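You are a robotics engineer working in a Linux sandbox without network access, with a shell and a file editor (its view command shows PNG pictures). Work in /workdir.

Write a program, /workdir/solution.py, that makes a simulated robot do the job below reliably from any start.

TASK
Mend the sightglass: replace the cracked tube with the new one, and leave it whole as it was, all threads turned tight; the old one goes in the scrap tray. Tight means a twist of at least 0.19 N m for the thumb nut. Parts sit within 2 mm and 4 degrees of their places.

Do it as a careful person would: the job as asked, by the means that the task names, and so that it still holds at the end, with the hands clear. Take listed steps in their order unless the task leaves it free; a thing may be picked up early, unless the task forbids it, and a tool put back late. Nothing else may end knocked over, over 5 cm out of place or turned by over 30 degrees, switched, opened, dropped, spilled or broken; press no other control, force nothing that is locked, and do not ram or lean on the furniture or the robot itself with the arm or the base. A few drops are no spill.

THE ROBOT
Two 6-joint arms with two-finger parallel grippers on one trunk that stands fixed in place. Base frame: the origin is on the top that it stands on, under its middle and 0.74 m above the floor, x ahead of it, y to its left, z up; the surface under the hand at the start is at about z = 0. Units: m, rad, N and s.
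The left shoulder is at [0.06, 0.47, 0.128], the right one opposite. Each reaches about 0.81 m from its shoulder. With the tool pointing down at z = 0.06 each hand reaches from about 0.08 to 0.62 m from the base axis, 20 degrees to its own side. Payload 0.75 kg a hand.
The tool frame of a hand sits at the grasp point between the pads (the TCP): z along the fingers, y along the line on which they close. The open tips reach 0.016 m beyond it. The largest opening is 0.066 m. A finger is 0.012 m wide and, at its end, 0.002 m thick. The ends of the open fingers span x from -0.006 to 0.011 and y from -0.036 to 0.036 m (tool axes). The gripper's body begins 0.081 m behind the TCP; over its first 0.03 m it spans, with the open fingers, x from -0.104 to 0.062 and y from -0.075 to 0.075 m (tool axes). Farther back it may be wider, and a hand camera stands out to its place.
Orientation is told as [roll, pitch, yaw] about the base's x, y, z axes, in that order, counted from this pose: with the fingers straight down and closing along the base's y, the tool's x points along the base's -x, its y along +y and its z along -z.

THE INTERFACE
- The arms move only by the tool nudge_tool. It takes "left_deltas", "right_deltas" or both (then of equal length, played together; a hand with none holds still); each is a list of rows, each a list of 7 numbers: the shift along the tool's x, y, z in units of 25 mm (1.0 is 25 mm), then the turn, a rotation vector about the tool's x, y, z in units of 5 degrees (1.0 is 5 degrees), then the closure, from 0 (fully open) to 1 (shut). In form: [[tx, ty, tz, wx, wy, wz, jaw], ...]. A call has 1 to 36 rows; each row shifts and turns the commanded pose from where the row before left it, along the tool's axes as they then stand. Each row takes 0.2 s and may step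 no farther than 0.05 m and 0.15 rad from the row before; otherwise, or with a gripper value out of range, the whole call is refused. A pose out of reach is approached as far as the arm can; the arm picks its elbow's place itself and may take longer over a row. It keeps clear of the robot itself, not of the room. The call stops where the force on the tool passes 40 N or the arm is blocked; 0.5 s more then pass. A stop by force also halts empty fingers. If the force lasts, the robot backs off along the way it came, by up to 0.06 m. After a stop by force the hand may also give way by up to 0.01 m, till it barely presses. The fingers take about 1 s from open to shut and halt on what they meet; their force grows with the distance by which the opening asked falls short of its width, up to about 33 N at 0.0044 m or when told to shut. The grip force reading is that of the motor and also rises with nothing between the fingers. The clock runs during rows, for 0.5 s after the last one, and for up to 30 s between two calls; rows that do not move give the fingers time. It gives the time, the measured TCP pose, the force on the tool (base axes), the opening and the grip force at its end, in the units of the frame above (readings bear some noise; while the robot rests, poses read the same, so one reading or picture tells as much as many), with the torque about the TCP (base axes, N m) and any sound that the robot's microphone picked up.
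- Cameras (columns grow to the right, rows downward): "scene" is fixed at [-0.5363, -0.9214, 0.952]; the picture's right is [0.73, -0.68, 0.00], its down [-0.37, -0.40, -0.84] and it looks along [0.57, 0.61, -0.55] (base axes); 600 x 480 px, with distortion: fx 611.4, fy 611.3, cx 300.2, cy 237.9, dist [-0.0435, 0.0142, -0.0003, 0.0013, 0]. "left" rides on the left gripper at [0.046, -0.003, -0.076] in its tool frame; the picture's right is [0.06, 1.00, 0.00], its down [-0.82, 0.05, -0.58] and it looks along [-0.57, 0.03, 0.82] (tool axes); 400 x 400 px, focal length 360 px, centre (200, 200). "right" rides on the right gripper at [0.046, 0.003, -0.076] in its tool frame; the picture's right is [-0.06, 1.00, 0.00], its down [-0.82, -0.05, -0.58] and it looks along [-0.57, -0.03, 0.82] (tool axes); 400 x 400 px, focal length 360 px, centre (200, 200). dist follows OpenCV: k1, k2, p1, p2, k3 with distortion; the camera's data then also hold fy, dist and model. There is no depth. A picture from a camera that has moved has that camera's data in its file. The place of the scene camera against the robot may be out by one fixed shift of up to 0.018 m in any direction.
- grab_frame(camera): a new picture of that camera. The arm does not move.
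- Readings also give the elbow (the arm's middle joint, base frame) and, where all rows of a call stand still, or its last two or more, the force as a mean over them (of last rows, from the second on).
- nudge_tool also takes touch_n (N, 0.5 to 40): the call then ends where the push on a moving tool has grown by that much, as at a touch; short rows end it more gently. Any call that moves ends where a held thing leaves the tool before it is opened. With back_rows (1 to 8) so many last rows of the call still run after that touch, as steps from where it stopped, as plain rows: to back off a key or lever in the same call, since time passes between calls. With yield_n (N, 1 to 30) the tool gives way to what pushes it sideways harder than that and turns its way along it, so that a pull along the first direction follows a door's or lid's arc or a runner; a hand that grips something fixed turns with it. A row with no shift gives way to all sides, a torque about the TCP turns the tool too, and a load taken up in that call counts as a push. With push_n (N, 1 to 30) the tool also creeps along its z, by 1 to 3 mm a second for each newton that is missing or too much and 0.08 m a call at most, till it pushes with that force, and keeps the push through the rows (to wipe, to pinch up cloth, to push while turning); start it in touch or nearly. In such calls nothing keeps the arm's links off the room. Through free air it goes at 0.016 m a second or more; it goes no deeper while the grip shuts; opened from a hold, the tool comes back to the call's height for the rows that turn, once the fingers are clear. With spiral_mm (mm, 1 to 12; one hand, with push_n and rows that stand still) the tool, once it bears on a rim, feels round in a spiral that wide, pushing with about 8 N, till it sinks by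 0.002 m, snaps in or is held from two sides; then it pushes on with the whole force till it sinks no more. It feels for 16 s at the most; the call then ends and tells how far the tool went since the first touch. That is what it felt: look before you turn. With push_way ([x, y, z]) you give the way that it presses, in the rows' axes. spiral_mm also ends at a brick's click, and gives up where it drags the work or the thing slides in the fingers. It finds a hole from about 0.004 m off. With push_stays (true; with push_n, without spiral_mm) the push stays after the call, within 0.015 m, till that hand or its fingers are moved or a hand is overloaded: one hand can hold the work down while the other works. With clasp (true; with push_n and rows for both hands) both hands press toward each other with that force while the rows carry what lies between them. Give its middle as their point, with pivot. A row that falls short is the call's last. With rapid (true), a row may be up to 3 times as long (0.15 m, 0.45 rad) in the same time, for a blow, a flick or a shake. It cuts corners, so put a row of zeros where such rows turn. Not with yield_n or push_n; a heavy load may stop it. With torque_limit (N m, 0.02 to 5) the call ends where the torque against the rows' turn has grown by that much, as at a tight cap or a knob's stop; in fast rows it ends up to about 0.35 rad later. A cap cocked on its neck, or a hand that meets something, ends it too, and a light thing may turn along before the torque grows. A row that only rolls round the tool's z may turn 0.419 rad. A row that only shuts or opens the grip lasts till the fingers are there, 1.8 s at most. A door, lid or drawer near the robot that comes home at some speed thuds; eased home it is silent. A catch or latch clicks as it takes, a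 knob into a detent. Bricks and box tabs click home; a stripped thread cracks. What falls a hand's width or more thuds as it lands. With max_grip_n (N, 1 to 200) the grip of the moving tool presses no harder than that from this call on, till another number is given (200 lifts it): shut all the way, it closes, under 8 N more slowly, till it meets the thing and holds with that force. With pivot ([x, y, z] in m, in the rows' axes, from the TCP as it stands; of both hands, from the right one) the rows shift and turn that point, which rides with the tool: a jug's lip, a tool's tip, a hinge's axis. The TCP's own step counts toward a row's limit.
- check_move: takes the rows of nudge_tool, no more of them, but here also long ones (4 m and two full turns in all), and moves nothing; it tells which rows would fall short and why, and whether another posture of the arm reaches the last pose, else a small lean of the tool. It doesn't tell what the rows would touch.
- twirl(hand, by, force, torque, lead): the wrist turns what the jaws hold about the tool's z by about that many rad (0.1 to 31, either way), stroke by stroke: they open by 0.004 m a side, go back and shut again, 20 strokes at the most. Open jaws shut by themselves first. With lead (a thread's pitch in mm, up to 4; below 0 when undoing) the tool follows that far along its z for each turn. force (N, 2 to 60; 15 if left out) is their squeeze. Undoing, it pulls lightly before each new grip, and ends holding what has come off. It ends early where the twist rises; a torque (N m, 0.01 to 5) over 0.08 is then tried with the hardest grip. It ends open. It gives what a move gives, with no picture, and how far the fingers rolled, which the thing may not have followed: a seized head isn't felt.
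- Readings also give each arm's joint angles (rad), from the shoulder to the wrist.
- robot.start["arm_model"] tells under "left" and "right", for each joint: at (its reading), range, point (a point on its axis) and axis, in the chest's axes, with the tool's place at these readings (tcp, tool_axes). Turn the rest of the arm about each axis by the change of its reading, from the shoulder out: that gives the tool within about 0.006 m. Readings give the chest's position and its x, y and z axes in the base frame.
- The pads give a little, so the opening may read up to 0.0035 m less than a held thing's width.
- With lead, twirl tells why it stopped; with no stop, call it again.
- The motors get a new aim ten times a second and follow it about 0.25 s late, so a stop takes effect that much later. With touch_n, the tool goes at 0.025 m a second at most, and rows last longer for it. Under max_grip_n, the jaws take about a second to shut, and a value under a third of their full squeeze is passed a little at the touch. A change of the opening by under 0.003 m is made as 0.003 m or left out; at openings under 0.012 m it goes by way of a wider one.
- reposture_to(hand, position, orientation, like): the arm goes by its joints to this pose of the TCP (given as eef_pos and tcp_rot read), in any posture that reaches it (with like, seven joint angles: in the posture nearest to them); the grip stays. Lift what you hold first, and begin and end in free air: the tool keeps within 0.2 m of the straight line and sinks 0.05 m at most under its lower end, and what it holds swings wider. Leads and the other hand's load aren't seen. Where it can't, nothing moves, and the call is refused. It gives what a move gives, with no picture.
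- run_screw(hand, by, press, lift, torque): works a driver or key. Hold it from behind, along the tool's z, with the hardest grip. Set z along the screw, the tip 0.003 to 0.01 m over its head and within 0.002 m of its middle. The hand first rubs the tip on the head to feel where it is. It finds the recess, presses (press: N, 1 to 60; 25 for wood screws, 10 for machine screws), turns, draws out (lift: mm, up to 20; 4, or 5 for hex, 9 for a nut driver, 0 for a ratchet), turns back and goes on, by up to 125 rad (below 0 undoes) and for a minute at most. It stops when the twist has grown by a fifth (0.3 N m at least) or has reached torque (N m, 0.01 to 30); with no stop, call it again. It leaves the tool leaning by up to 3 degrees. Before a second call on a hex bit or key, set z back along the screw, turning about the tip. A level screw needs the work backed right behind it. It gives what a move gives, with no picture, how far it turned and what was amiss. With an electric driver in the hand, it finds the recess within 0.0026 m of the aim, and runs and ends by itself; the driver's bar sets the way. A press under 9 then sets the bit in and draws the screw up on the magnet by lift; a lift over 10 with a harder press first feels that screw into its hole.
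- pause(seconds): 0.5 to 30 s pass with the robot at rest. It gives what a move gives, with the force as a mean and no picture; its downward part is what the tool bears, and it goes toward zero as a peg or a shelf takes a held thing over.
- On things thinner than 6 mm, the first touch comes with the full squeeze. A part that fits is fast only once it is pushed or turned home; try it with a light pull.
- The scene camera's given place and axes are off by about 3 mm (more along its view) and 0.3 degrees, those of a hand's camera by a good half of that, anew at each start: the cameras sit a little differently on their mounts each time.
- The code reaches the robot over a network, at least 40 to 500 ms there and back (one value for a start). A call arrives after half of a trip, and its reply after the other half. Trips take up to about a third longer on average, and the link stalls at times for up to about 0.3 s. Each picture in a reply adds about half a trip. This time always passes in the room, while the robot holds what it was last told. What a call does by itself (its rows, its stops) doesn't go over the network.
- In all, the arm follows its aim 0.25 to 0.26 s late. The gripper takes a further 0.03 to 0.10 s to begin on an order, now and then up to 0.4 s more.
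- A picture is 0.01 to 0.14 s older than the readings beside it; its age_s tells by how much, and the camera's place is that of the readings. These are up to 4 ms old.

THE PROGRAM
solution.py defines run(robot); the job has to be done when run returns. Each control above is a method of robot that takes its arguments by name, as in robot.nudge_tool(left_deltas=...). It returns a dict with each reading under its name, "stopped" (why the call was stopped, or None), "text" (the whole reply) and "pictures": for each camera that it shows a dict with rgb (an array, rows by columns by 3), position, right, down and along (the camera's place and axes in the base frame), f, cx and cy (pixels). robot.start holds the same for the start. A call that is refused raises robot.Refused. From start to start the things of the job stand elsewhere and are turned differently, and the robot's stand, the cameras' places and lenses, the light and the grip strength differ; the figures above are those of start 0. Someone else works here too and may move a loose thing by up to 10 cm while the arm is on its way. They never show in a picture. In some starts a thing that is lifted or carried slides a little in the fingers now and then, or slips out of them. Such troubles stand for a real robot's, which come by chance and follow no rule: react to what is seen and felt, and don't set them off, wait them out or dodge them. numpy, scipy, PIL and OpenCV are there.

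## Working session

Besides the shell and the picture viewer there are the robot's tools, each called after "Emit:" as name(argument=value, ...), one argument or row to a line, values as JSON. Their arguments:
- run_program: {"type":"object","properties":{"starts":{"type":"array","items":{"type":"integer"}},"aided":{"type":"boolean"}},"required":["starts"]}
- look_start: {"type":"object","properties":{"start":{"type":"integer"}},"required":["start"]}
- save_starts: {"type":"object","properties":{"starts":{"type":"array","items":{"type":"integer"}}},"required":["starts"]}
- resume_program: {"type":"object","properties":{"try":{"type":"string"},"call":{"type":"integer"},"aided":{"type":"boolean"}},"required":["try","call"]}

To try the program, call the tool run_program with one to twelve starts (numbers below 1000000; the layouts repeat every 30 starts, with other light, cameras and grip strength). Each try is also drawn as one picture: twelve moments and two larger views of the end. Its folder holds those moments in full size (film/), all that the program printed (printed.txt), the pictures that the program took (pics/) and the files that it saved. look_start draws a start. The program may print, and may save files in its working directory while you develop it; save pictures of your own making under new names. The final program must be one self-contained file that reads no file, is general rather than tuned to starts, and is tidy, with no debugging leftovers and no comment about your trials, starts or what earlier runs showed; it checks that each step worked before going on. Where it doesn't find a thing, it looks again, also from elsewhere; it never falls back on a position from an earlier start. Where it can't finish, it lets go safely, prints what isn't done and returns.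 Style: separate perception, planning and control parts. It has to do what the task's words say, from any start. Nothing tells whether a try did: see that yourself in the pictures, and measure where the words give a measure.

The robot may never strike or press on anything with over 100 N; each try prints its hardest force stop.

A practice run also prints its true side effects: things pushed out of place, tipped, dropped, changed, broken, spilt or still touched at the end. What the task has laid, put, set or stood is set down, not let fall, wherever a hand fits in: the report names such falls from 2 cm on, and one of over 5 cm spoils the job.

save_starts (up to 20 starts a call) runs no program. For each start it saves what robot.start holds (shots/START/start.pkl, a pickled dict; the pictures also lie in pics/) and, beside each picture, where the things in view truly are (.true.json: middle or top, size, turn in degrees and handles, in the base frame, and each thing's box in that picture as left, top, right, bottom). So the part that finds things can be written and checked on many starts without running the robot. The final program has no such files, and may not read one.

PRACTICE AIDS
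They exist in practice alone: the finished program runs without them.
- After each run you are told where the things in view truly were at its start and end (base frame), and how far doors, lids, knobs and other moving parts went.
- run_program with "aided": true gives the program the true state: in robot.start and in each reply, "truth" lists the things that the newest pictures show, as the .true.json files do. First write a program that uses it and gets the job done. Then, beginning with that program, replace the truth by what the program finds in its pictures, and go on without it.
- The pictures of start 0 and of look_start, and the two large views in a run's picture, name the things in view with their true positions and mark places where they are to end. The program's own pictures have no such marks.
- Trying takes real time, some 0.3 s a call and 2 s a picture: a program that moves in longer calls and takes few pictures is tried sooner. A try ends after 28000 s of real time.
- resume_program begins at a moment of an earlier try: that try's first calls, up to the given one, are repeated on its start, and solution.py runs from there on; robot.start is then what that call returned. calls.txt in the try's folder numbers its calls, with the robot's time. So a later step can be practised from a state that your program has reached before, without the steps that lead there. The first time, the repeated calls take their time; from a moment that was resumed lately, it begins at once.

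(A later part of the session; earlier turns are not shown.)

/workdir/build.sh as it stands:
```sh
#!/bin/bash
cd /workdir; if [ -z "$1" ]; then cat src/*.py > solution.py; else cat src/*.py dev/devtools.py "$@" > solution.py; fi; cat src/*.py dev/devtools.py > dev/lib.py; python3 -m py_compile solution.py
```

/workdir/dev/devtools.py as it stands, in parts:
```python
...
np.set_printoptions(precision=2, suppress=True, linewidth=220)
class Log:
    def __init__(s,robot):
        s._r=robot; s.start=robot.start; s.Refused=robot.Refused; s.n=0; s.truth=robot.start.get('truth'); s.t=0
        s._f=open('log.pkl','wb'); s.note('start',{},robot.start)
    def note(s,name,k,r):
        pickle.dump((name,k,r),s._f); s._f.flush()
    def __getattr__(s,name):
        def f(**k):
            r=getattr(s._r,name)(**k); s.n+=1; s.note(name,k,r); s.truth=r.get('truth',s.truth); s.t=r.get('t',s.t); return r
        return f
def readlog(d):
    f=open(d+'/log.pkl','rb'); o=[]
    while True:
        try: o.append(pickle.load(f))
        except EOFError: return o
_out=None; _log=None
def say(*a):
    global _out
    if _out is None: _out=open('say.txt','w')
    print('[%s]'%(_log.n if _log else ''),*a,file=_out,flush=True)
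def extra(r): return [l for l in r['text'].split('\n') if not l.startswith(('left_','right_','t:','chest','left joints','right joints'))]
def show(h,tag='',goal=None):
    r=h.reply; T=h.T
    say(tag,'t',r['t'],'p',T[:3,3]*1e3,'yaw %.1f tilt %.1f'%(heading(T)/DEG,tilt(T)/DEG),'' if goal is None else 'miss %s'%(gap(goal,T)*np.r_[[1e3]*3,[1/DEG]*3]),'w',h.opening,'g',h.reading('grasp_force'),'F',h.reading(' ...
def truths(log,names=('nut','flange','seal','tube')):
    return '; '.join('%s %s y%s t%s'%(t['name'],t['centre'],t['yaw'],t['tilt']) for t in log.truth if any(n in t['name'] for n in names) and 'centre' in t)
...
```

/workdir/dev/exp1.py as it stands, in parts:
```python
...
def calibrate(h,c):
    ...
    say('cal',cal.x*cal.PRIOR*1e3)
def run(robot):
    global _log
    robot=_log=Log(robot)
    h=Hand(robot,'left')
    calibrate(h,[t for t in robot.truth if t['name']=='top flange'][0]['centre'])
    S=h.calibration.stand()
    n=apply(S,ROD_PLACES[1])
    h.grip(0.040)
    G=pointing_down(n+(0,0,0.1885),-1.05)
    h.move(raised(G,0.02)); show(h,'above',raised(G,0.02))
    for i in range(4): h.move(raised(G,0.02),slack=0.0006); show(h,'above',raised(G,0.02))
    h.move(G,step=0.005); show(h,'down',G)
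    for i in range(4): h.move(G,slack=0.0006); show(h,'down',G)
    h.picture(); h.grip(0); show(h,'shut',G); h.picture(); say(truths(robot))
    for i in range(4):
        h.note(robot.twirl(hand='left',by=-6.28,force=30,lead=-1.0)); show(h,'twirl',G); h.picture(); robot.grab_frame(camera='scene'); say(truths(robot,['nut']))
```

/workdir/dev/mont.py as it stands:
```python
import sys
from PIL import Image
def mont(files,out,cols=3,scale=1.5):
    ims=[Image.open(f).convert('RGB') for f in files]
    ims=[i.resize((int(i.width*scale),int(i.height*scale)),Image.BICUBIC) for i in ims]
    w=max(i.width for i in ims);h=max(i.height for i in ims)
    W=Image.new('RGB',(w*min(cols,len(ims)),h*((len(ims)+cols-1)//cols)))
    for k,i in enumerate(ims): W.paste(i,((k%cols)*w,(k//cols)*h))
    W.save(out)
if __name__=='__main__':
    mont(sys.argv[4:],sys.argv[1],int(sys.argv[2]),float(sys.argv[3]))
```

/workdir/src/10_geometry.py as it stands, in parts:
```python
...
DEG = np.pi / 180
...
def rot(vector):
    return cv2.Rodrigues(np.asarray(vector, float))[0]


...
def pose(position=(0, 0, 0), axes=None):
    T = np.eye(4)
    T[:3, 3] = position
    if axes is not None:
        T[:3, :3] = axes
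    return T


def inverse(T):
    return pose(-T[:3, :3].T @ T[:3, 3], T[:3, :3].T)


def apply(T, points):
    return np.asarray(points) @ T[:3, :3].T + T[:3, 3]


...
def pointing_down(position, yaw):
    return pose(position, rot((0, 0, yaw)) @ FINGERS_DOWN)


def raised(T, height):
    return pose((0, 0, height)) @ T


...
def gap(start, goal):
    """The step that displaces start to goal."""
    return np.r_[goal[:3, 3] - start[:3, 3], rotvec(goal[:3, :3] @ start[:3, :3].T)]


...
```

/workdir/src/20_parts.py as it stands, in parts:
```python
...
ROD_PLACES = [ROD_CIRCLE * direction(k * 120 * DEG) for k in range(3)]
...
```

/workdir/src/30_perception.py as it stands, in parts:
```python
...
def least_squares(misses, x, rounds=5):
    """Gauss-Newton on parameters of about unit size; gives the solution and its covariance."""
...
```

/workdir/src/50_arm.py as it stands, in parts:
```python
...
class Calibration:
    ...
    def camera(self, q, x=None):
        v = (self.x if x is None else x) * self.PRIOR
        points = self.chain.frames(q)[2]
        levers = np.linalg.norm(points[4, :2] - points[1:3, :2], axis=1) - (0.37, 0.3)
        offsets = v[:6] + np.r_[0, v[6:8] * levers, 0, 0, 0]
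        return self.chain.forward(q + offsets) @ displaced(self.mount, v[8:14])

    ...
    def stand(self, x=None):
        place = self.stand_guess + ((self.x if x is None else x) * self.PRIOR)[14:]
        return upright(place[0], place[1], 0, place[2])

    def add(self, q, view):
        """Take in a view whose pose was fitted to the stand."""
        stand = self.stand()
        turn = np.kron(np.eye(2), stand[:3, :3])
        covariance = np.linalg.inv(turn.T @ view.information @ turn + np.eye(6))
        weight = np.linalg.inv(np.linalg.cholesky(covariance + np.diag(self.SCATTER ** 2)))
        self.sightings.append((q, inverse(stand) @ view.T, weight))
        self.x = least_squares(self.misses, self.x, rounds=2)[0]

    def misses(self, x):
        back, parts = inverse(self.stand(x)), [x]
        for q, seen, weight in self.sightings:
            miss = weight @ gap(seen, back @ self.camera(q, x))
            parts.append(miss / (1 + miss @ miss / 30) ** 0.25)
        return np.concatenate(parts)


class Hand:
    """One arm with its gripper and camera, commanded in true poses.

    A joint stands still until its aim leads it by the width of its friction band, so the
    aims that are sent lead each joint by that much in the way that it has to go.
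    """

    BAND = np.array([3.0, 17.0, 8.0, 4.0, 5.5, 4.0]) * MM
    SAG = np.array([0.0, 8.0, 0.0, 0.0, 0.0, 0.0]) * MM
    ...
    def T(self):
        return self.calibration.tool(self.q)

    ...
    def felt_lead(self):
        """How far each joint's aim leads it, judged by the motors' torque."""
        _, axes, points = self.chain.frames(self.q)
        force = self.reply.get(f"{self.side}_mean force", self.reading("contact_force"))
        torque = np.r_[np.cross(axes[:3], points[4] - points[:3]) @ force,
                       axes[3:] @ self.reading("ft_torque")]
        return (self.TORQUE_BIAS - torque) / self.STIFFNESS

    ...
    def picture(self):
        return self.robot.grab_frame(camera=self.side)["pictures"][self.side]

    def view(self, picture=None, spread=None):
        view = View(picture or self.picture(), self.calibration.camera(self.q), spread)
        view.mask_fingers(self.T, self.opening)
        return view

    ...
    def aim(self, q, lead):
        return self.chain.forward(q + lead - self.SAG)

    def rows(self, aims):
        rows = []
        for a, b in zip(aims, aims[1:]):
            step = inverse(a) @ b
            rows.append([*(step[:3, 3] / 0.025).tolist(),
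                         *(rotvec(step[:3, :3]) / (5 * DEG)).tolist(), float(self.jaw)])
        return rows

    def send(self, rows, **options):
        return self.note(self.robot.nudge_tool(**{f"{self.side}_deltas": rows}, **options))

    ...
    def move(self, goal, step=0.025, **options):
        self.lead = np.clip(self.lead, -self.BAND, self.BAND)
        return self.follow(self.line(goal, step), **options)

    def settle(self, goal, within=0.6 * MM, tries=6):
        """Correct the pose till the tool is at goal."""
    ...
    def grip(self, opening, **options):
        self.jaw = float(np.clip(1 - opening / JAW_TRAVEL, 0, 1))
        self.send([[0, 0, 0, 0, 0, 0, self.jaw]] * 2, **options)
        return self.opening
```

View /workdir/pics/a.png

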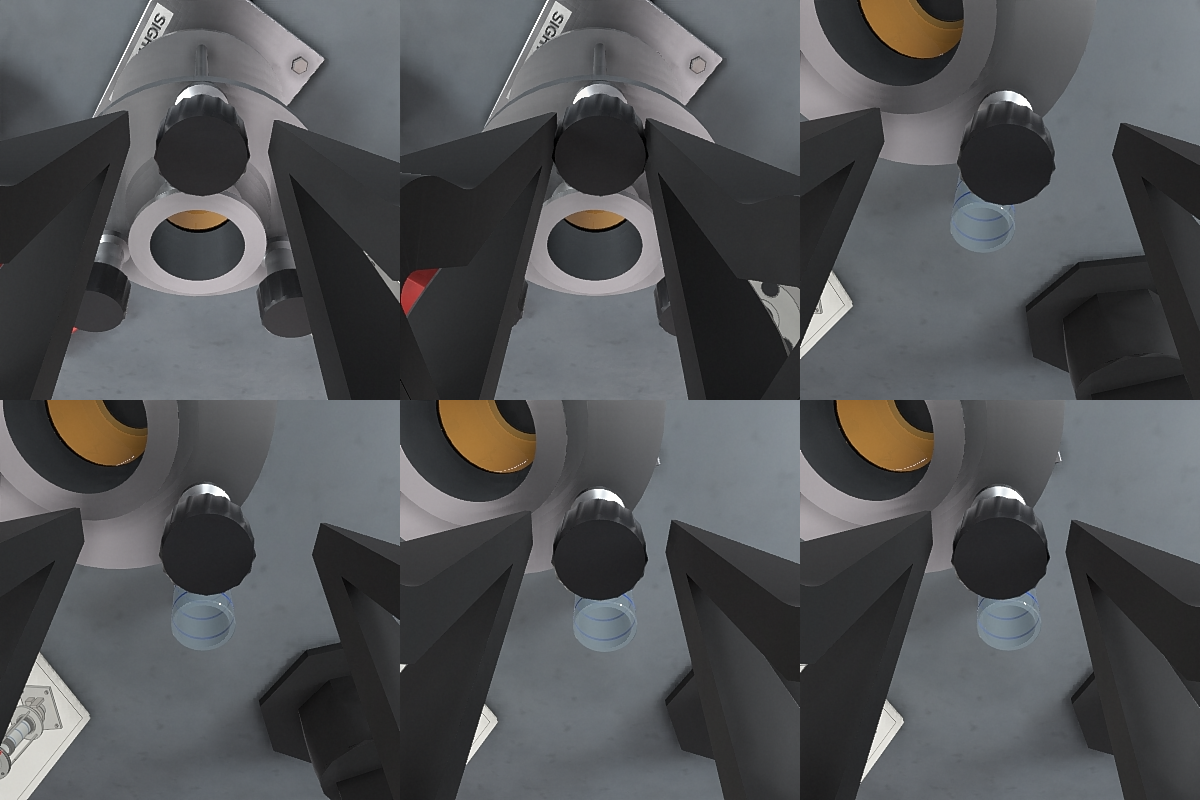

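```bash
cd /workdir; python3 - <<'E'
import re
p='src/50_arm.py'; s=open(p).read()
a=s.index('        self.sightings.append((q,'); b=s.index('class Hand:')
s=s[:a]+'''        self.sightings.append((q, inverse(stand) @ view.T, weight))
        trust = np.ones(len(self.sightings))
        for _ in range(3):
            self.x = least_squares(lambda x: np.r_[x, (self.misses(x) * trust[:, None]).ravel()],
                                   self.x, rounds=1)[0]
            trust = (1 + (self.misses(self.x) ** 2).sum(1) / 20) ** -0.5

    def misses(self, x):
        back = inverse(self.stand(x))
        return np.array([weight @ gap(seen, back @ self.camera(q, x))
                         for q, seen, weight in self.sightings])


'''+s[b:]
open(p,'w').write(s)
p='dev/devtools.py'; s=open(p).read()
a=s.index('class Log:'); b=s.index('def readlog')
s=s[:a]+'''class Log:
    def __init__(s,robot,replay=None):
        s._r=robot; s.start=robot.start; s.Refused=robot.Refused; s.n=0; s.t=0; s.old=[]
        if replay:
            L=readlog('/workdir/runs/'+replay[0]); s.start=L[0][2]; s.old=L[1:replay[1]+1]
        s.truth=s.start.get('truth')
        s._f=open('log.pkl','wb'); s.note('start',{},s.start)
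    def note(s,name,k,r):
        pickle.dump((name,k,r),s._f); s._f.flush()
    def __getattr__(s,name):
        def f(**k):
            if s.n<len(s.old):
                n0,k0,r=s.old[s.n]
                if n0!=name: raise RuntimeError('replay differs at %d: %s %s'%(s.n+1,n0,name))
            else:
                try: r=getattr(s._r,name)(**k)
                except s.Refused as e: r=dict(refused=str(e))
            s.n+=1; s.note(name,k,r)
            if 'refused' in r: raise s.Refused(r['refused'])
            s.truth=r.get('truth',s.truth); s.t=r.get('t',s.t); return r
        return f
'''+s[b:]
open(p,'w').write(s)
s=open('dev/exp1.py').read()
open('dev/expbase.py','w').write(s[:s.index('def run(')])
E
cat > dev/exp2.py <<'E'
def roll_rows(h,by):
    n=int(np.ceil(abs(by)/0.415)); return [[0,0,0,0,0,float(-by/n/(5*DEG)),h.jaw]]*n
def still(h,n=1): return [[0,0,0,0,0,0,h.jaw]]*n
def relax(h):
    h.send(h.rows([h.aim(h.q,np.clip(h.lead,-h.BAND,h.BAND)),h.aim(h.q,0*h.lead)])); h.lead=0*h.lead
def run(robot):
    global _log
    robot=_log=Log(robot); t0=time.time()
    say(os.listdir('/workdir'))
    h=Hand(robot,'left')
    calibrate(h,[t for t in robot.truth if t['name']=='top flange'][0]['centre'])
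    S=h.calibration.stand()
    n=apply(S,ROD_PLACES[1])
    h.grip(0.036)
    G=pointing_down(n+(0,0,0.1885),-1.05)
    h.move(raised(G,0.02)); 
    G=G@pose(axes=rot((0,0,h.q[5]+2.85)))
    h.send(roll_rows(h,-2.85-h.q[5])); show(h,'rolled'); say(h.q)
    r=robot.check_move(left_deltas=roll_rows(h,5.7)); say(r)
    h.settle(raised(G,0.02)); h.move(G,step=0.005); h.settle(G); relax(h); show(h,'down',G)
    for i in range(25):
        h.jaw=1.; h.send(still(h)+roll_rows(h,5.7)+still(h)); show(h,'turned',G)
        T0=h.T; h.lead=np.clip(h.felt_lead(),-h.BAND,h.BAND); h.move(raised(T0,0.006)); show(h,'pull',T0)
        if h.T[2,3]-T0[2,3]>0.003: break
        h.send(h.rows([h.aim(h.q,h.lead),h.aim(h.q,0*h.lead)])); h.lead=0*h.lead
        h.jaw=1-0.036/0.066; h.send(still(h)+roll_rows(h,-5.7)); G=raised(G,0.0009); show(h,'back',G)
        if np.linalg.norm(gap(h.T,G)[:3])>0.001: h.settle(G,0.001); relax(h)
        say(truths(robot,['nut']),time.time()-t0)
    h.picture(); h.move(raised(h.T,0.02)); h.picture(); show(h,'up'); say(truths(robot,['nut']))
E
./build.sh dev/expbase.py dev/exp2.py
```

```text
(no output)
```

Emit:
run_program(
  starts=[2],
  aided=true,
)

```text
start 2: the program ran to its end; ended at 110 s after 74 calls; force stops 0; side effects: sg nut is still touched; picture: runs/008_start2/film.png
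truly, at the start (base frame, m): new tube middle [0.177, 0.252, 0.038], turned 138.0 degrees; top flange middle [0.17, 0.11, 0.152], turned -90.0 degrees; thumb nut middle [0.214, 0.11, 0.164], turned -90.0 degrees; thumb nut middle [0.148, 0.148, 0.164], turned -90.0 degrees; thumb nut middle [0.148, 0.072, 0.164], turned -90.0 degrees; cracked tube middle [0.17, 0.11, 0.099], turned -90.0 degrees; scrap tray top [0.119, -0.193, 0.004], turned -103.0 degrees; leaflet middle [0.454, 0.189, 0.133], turned -87.0 degrees
truly, at the end (base frame, m): new tube middle [0.177, 0.252, 0.038], turned 138.0 degrees; rubber seal middle [0.17, 0.11, 0.134], turned -90.0 degrees; top flange middle [0.17, 0.11, 0.152], turned -90.0 degrees; thumb nut middle [0.214, 0.11, 0.164], turned -90.0 degrees; thumb nut middle [0.147, 0.15, 0.2], turned 34.0 degrees; thumb nut middle [0.148, 0.072, 0.164], turned -90.0 degrees; cracked tube middle [0.17, 0.11, 0.099], turned -90.0 degrees; scrap tray top [0.119, -0.193, 0.004], turned -103.0 degrees; can bell middle [-0.1, 0.09, 0.015], turned -77.0 degrees; leaflet middle [0.454, 0.189, 0.133], turned -87.0 degrees; scrap tray middle [0.119, -0.193, 0.02], turned -103.0 degrees
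```

```bash
cd /workdir/runs/008_start2; cut -c1-230 say.txt | sed 's/thumb nut \[0.214[^;]*;//; s/thumb nut \[0.148, 0.072.* t0//' ; python3 /workdir/dev/mont.py /workdir/pics/a.png 2 1.5 $(ls pics/*left.png | tail -2)
```

```text
[0] ['tools_list.py', 'src', 'shots', 'solution.py', 'dev', 'build.sh', '__pycache__', 'pics', 'start0', 'runs']
[0] mount 0.8503299721820148 [-0.26 -0.41 -1.79 -0.76 -1.58 -1.61]
[2] cal 0.7456927346480682 [  6.48   7.82   4.39   9.06  36.42 -66.37] [ 0.02 -0.01  0.03  0.06  0.14  0.01]
[4] cal 0.7521046980425616 [ 2.9   0.69  0.14  6.48  1.18 -3.87] [ 0.17  0.14  0.14  0.81  1.16 -1.9 ]
[6] cal 0.7487857837435609 [-0.07 -0.22  0.18  1.43  2.48  1.56] [-0.   -0.13  0.13  1.13  1.55  0.97]
[8] cal 0.7568071247483912 [ 0.91  0.43 -0.3  -0.85  3.04 -2.8 ] [ 0.49  0.25 -0.2  -0.68  1.53 -2.33]
[10] cal 0.7504095878908498 [-0.14  0.11  0.    1.65 -0.17 -0.3 ] [-0.04  0.02 -0.02  0.66 -0.04 -0.22]
[12] cal 0.7475240471685904 [ 0.51  0.81  0.09 -3.33  2.85 -0.43] [ 0.37  0.62  0.07 -2.85  2.54 -0.32]
[12] cal [ -0.66  -6.48   0.13  35.49  28.11 -61.19  -2.88   0.22  -0.22  -0.31  -0.29   1.01  -2.56   0.38  -9.99  -2.     2.77]
[15] rolled t 22.5 p [138.21 147.89 208.61] yaw 117.3 tilt 0.6  w 0.036 g 0.1 F [0.7, -5.1, 0.7] T [0.17, -0.04, 0.01]  
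[15] [ 1.34 -0.08  1.74 -0.04  1.47 -2.84]
[16] {'stopped': None, 'text': 'every row is in reach', 'every row is in reach': '', 'truth': [{'name': 'new tube', 'centre': [0.177, 0.252, 0.038], 'size': [0.044, 0.044, 0.076], 'yaw': 138.0, 'tilt': 0, 'foot_top_z': [0.0, 0.076
[30] down t 34.8 p [137.62 145.78 187.71] yaw 116.3 tilt 0.1 miss [-0.28 -0.26 -0.79 -0.09 -0.04 -0.33] w 0.036 g 0.1 F [-0.6, 1.8, -2.1] T [-0.14, -0.1, 0.02]  
[31] turned t 39.0 p [138.59 145.78 189.01] yaw 82.7 tilt 0.2 miss [  0.68  -0.26   0.51  -0.02  -0.2  -33.93] w 0.0245 g 33.0 F [-0.3, 1.6, -0.6] T [0.26, 0.19, -0.01]  
[32] pull t 39.8 p [138.39 145.69 189.12] yaw 82.7 tilt 0.2 miss [-0.2  -0.09  0.11  0.12 -0.01 -0.  ] w 0.0245 g 32.6 F [2.2, 0.7, -35.2] T [-0.47, -0.17, -0.05]  
[34] back t 44.4 p [136.8  146.07 189.27] yaw 117.1 tilt 0.4 miss [-1.11  0.03 -0.13  0.04  0.35  0.38] w 0.0353 g 0.1 F [0.3, -1.0, -2.4] T [-0.17, 0.01, 0.04]  
[36]  thumb nut [0.148, 0.148, 0.165] y-124.0 t0;  19.45392107963562
[37] turned t 50.2 p [138.49 146.08 190.11] yaw 81.8 tilt 0.2 miss [  0.58   0.03   0.71   0.05  -0.17 -34.91] w 0.0245 g 33.0 F [0.5, -1.7, -0.3] T [0.0, 0.02, -0.07]  
[38] pull t 51.0 p [138.39 145.98 190.22] yaw 81.8 tilt 0.2 miss [-0.1 -0.1  0.1  0.   0.  -0. ] w 0.0245 g 33.4 F [1.5, 0.7, -30.9] T [-0.52, -0.3, -0.03]  
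[40] back t 55.8 p [138.41 146.   190.29] yaw 116.0 tilt 0.3 miss [ 0.51 -0.05 -0.01 -0.04 -0.26 -0.63] w 0.0353 g 0.1 F [0.0, -1.9, 0.0] T [-0.18, -0.12, -0.01]  
[40]  thumb nut [0.148, 0.148, 0.166] y-158.0 t0;  24.771434783935547
[41] turned t 59.8 p [138.69 146.28 191.19] yaw 81.5 tilt 0.3 miss [  0.78   0.24   0.89  -0.05  -0.31 -35.14] w 0.0241 g 33.0 F [1.5, -4.2, 6.8] T [0.33, 0.07, -0.01]  
[42] pull t 60.6 p [138.49 146.3  191.7 ] yaw 81.8 tilt 0.3 miss [-0.2   0.01  0.51  0.13 -0.01  0.22] w 0.0241 g 33.0 F [2.5, -4.1, -34.1] T [-0.45, -0.07, -0.08]  
[44] back t 65.2 p [138.39 147.51 193.97] yaw 116.4 tilt 0.3 miss [ 0.48  1.47  2.77 -0.08 -0.29 -0.31] w 0.0364 g 0.0 F [0.5, -4.9, -0.3] T [0.22, -0.03, 0.01]  
[47]  thumb nut [0.148, 0.148, 0.167] y169.0 t0;  31.064531087875366
[48] turned t 71.6 p [138.77 146.6  192.79] yaw 82.6 tilt 0.3 miss [  0.87   0.55   1.59  -0.    -0.31 -34.06] w 0.0245 g 32.7 F [1.0, 1.4, 0.9] T [-0.02, -0.02, -0.08]  
[49] pull t 72.6 p [138.57 146.59 193.  ] yaw 82.7 tilt 0.2 miss [-0.2  -0.    0.22  0.01  0.11  0.11] w 0.0245 g 33.4 F [-0.1, 3.1, -34.4] T [-0.43, -0.28, -0.02]  
[51] back t 77.2 p [139.37 146.28 193.47] yaw 117.1 tilt 0.4 miss [ 1.46  0.24  1.37 -0.32 -0.18  0.38] w 0.0364 g 0.1 F [-0.8, -1.1, -1.1] T [0.09, 0.0, 0.02]  
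[54]  thumb nut [0.148, 0.148, 0.167] y135.0 t0;  35.32625889778137
[55] turned t 83.6 p [138.67 146.   194.17] yaw 82.3 tilt 0.5 miss [  0.77  -0.04   2.07  -0.3   -0.37 -34.35] w 0.0245 g 32.9 F [0.6, 0.4, 0.3] T [-0.01, -0.14, -0.05]  
[56] pull t 84.4 p [138.37 146.   194.39] yaw 82.5 tilt 0.4 miss [-0.31 -0.    0.22  0.07  0.11  0.22] w 0.0241 g 33.4 F [-0.8, 3.4, -33.2] T [-0.55, -0.32, -0.1]  
[58] back t 89.0 p [139.46 145.98 194.97] yaw 117.3 tilt 0.5 miss [ 1.55 -0.07  1.97 -0.5  -0.09  0.6 ] w 0.0364 g 0.1 F [0.8, -5.8, 1.5] T [0.21, 0.12, 0.03]  
[60]  thumb nut [0.148, 0.148, 0.168] y102.0 t0;  39.123576164245605
[61] turned t 94.6 p [138.68 146.71 194.76] yaw 81.6 tilt 0.5 miss [  0.77   0.67   1.76  -0.12  -0.5  -35.04] w 0.0245 g 33.4 F [0.1, 2.1, 0.3] T [-0.11, -0.19, -0.03]  
[62] pull t 95.4 p [138.39 146.74 194.95] yaw 81.6 tilt 0.6 miss [-0.29  0.02  0.19  0.11 -0.13 -0.  ] w 0.0245 g 32.8 F [0.4, 2.1, -29.4] T [-0.39, -0.15, -0.05]  
[64] back t 100.0 p [139.31 145.94 195.49] yaw 116.0 tilt 0.9 miss [ 1.4  -0.1   1.59 -0.5  -0.72 -0.63] w 0.0353 g 0.2 F [1.8, -6.3, 0.0] T [0.12, 0.05, -0.01]  
[69]  thumb nut [0.148, 0.148, 0.169] y68.0 t0;  43.63746094703674
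[70] turned t 108.2 p [138.56 146.3  194.13] yaw 83.0 tilt 0.1 miss [  0.65   0.25   0.23   0.13  -0.04 -33.68] w 0.0245 g 32.6 F [0.9, -2.8, 2.0] T [0.25, -0.03, -0.02]  
[71] pull t 109.0 p [138.13 147.75 201.71] yaw 83.1 tilt 0.3 miss [-0.43  1.45  7.58  0.06 -0.11  0.07] w 0.0245 g 33.1 F [0.9, -0.5, -6.6] T [-0.24, -0.04, -0.01]  
[74] up t 109.9 p [136.86 148.88 223.09] yaw 82.9 tilt 0.2  w 0.0245 g 33.0 F [0.4, -0.6, -5.0] T [-0.2, -0.09, 0.0]  
[74]  thumb nut [0.147, 0.15, 0.2] y34.0 t0; 
```

View /workdir/pics/a.png

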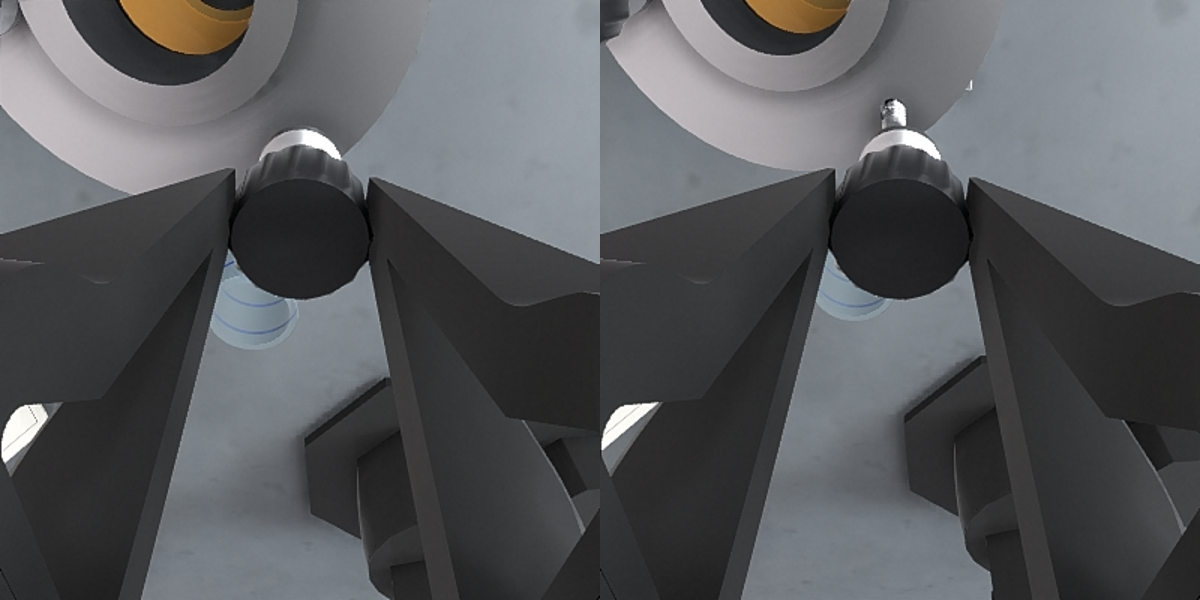

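```bash
cd /workdir; ls; ls src dev runs; cat build.sh; wc -l src/*.py dev/*.py
```

```text
__pycache__
build.sh
dev
pics
runs
shots
solution.py
src
start0
tools_list.py
dev:
b1.pkl
base.py
bundle.py
devtools.py
exp1.py
exp2.py
expbase.py
lib.py
model0.py
mont.py
plot.py
t1.py
t2.py
t3.py
t4.py
t5.py
vis0.py

runs:
002_start1
004_start0
005_start0
005_start16
005_start2
006_start0
006_start16
006_start2
007_start2
008_start2

src:
10_geometry.py
20_parts.py
30_perception.py
50_arm.py
#!/bin/bash
cd /workdir; if [ -z "$1" ]; then cat src/*.py > solution.py; else cat src/*.py dev/devtools.py "$@" > solution.py; fi; cat src/*.py dev/devtools.py > dev/lib.py; python3 -m py_compile solution.py
  161 src/10_geometry.py
   53 src/20_parts.py
  237 src/30_perception.py
  236 src/50_arm.py
   66 dev/base.py
   46 dev/bundle.py
   54 dev/devtools.py
   31 dev/exp1.py
   29 dev/exp2.py
   15 dev/expbase.py
  741 dev/lib.py
   26 dev/model0.py
   11 dev/mont.py
   15 dev/plot.py
    9 dev/t1.py
   17 dev/t2.py
   20 dev/t3.py
   12 dev/t4.py
   49 dev/t5.py
  131 dev/vis0.py
 1959 total
```

```bash
cd /workdir; cat src/10_geometry.py src/20_parts.py
```

```text
import cv2
import numpy as np
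from scipy import ndimage
from scipy.spatial.transform import Rotation

# --------------------------------------------------------------------------------------
# Geometry
# --------------------------------------------------------------------------------------

MM = 0.001
DEG = np.pi / 180
FINGERS_DOWN = np.diag([-1.0, 1.0, -1.0])


def rot(vector):
    return cv2.Rodrigues(np.asarray(vector, float))[0]


def rotvec(matrix):
    return Rotation.from_matrix(matrix).as_rotvec()


def pose(position=(0, 0, 0), axes=None):
    T = np.eye(4)
    T[:3, 3] = position
    if axes is not None:
        T[:3, :3] = axes
    return T


def inverse(T):
    return pose(-T[:3, :3].T @ T[:3, 3], T[:3, :3].T)


def apply(T, points):
    return np.asarray(points) @ T[:3, :3].T + T[:3, 3]


def orthonormal(matrix):
    u, _, v = np.linalg.svd(np.asarray(matrix, float))
    return u @ v


def upright(x, y, z=0.0, yaw=0.0):
    return pose((x, y, z), rot((0, 0, yaw)))


def pointing_down(position, yaw):
    return pose(position, rot((0, 0, yaw)) @ FINGERS_DOWN)


def raised(T, height):
    return pose((0, 0, height)) @ T


def at_height(T, z):
    return raised(T, z - T[2, 3])


def displaced(T, step):
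    """T shifted by step[:3] and turned about its own origin by step[3:], in outer axes."""
    return pose(T[:3, 3] + step[:3], rot(step[3:]) @ T[:3, :3])


def gap(start, goal):
    """The step that displaces start to goal."""
    return np.r_[goal[:3, 3] - start[:3, 3], rotvec(goal[:3, :3] @ start[:3, :3].T)]


def heading(T):
    """Turn about the vertical, for parts and for a hand that points down alike."""
    return np.arctan2(-T[0, 1], T[1, 1])


def tilt(T):
    return np.arccos(min(1.0, abs(T[2, 2])))


def wrapped(angle, period=2 * np.pi):
    return (angle + period / 2) % period - period / 2


def direction(angle):
    return np.array([np.cos(angle), np.sin(angle), 0.0])


def spread(shift, turn):
    """Six standard deviations of a pose, each given as one number or as three."""
    return np.r_[np.broadcast_to(shift, 3), np.broadcast_to(turn, 3)] + 1e-7


class Shape:
    """A rigid thing made of parallel cylinders, with the edges that show in pictures.

    solids   (x, y, inner radius, outer radius, bottom, top): these hide what lies behind
    circles  (x, y, radius, z, contrast)
    walls    (x, y, radius, bottom, top, contrast): the two outlines of a cylinder
    lines    (from, to, contrast)
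    contrast is +1 where the outside is brighter, -1 where it is darker, 0 for either.
    """

    def __init__(self, solids=(), circles=(), walls=(), lines=()):
        self.solids, self.circles = list(solids), list(circles)
        self.walls, self.lines = list(walls), list(lines)

    def __add__(self, other):
        return Shape(self.solids + other.solids, self.circles + other.circles,
                     self.walls + other.walls, self.lines + other.lines)

    def edges(self, eye, step):
        """Points on the edges as seen from eye: place, tangent, outward way, contrast."""
        runs = [(np.zeros((0, 3)), 0, 0, 0)]
        for x, y, r, z, contrast in self.circles:
            a = np.linspace(0, 2 * np.pi, max(16, int(2 * np.pi * r / step)), endpoint=False)
            out = np.c_[np.cos(a), np.sin(a), 0 * a]
            runs.append((out * r + (x, y, z), np.cross((0, 0, 1), out), out, contrast))
        for x, y, r, z0, z1, contrast in self.walls:
            dx, dy = eye[0] - x, eye[1] - y
            half = np.arccos(r / max(np.hypot(dx, dy), r))
            n = max(2, int((z1 - z0) / step))
            rise = np.outer(z0 + (z1 - z0) * (np.arange(n) + 0.5) / n, (0, 0, 1))
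            for side in (half, -half):
                out = direction(np.arctan2(dy, dx) + side)
                runs.append((rise + out * r + (x, y, 0), (0, 0, 1), out, contrast))
        for a, b, contrast in self.lines:
            way = np.subtract(b, a)
            n = max(2, int(np.linalg.norm(way) / step))
            along = way / np.linalg.norm(way)
            runs.append((a + np.outer((np.arange(n) + 0.5) / n, way), along,
                         np.cross(along, (0, 0, 1)), contrast))
        points, tangents, outward = (
            np.concatenate([np.broadcast_to(run[k], run[0].shape) for run in runs])
            for k in range(3))
        return points, tangents, outward, np.concatenate([np.full(len(r[0]), r[3]) for r in runs])

    def hides(self, points, eye, skin=0.3 * MM):
        """Which points lie behind this thing, as seen from eye."""
        ray = eye - points
        rise = np.where(abs(ray[:, 2]) < 1e-9, 1e-9, ray[:, 2])
        run = (ray[:, :2] ** 2).sum(1) + 1e-12
        hidden = np.zeros(len(points), bool)
        for x, y, inner, outer, z0, z1 in self.solids:
            a, b = (z0 + skin - points[:, 2]) / rise, (z1 - skin - points[:, 2]) / rise
            first, last = np.clip(np.minimum(a, b), 0, 1), np.clip(np.maximum(a, b), 0, 1)
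            origin = points[:, :2] - (x, y)
            closest = np.clip(-(origin * ray[:, :2]).sum(1) / run, first, last)
            near, enter, leave = (np.hypot(*(origin + ray[:, :2] * t[:, None]).T)
                                  for t in (closest, first, last))
            in_wall = np.maximum(enter, leave) > inner + skin * (inner > 0)
            hidden |= (last > first) & (near < outer - skin) & in_wall
        return hidden


class Body:
    """A shape at a pose. With a spread, a fit to pictures may move it by about that much."""

    def __init__(self, shape, T, spread=None):
        self.shape, self.T, self.spread = shape, T, spread
        self.support = 0.0
        self.points = 0
        self.information = None


# --------------------------------------------------------------------------------------
# The parts. Each has its origin in the middle of its foot.
# --------------------------------------------------------------------------------------

ROD_CIRCLE = 0.044
ROD_PLACES = [ROD_CIRCLE * direction(k * 120 * DEG) for k in range(3)]
NUT_SEAT, NUT_HEIGHT, NUT_RADIUS = 0.146, 0.036, 0.0124
FLANGE_SEAT = 0.136
TUBE_SEAT = 0.061


def nut_shape():
    r, neck, top = NUT_RADIUS, 0.0235, NUT_HEIGHT
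    return Shape([(0, 0, 0, r, neck, top), (0, 0, 0, 0.0068, 0, neck), (0, 0, 0, 0.009, 0, 0.003)],
                 [(0, 0, r, top, 1), (0, 0, r, neck, 1), (0, 0, 0.009, 0.001, 0)],
                 [(0, 0, r, neck, top, 1), (0, 0, 0.0068, 0.003, neck, 0)])


def flange_shape():
    bore, lip, rim = 0.0173, 0.0252, 0.0539
    return Shape([(0, 0, bore, rim, 0.005, 0.011), (0, 0, bore, 0.0193, 0.011, 0.030),
                  (0, 0, bore, lip, 0.030, 0.0337)],
                 [(0, 0, rim, 0.011, 0), (0, 0, rim, 0.005, 0), (0, 0, lip, 0.0337, 0),
                  (0, 0, bore, 0.0337, 1)])


def stand_shape():
    rim = 0.0539
    corners = [(x * 0.0601, y * 0.0697, 0.006) for x, y in ((1, 1), (-1, 1), (-1, -1), (1, -1))]
    return Shape([(0, 0, 0, rim, 0.0535, 0.0594), (0, 0, 0, 0.02, 0, 0.0535)],
                 [(0, 0, rim, 0.0594, 0)], [],
                 [(corners[k - 1], corners[k], 0) for k in range(4)])


NUT, FLANGE, STAND = nut_shape(), flange_shape(), stand_shape()
OLD_TUBE = Shape([(0, 0, 0.018, 0.022, 0, 0.076)])

# The outline of one finger as its camera sees it, in tool axes, from its gripping face.
FINGER = np.array([[17.3, 23.8, -30.0], [8.2, 3.1, 16.5], [8.2, 0.0, 16.5],
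                   [-1.5, 0.0, 16.5], [-21.7, 5.7, -40.0]]) * MM
FINGER_TIP = 0.0165
JAW_TRAVEL = 0.066


def finger_outlines(opening):
    return [FINGER * (1, side, 1) + (0, side * opening / 2, 0) for side in (-1, 1)]


def fingers_shape(opening):
    return Shape(lines=[(outline[k], outline[k + 1], 0)
                        for outline in finger_outlines(opening) for k in (0, 2, 3)])
```

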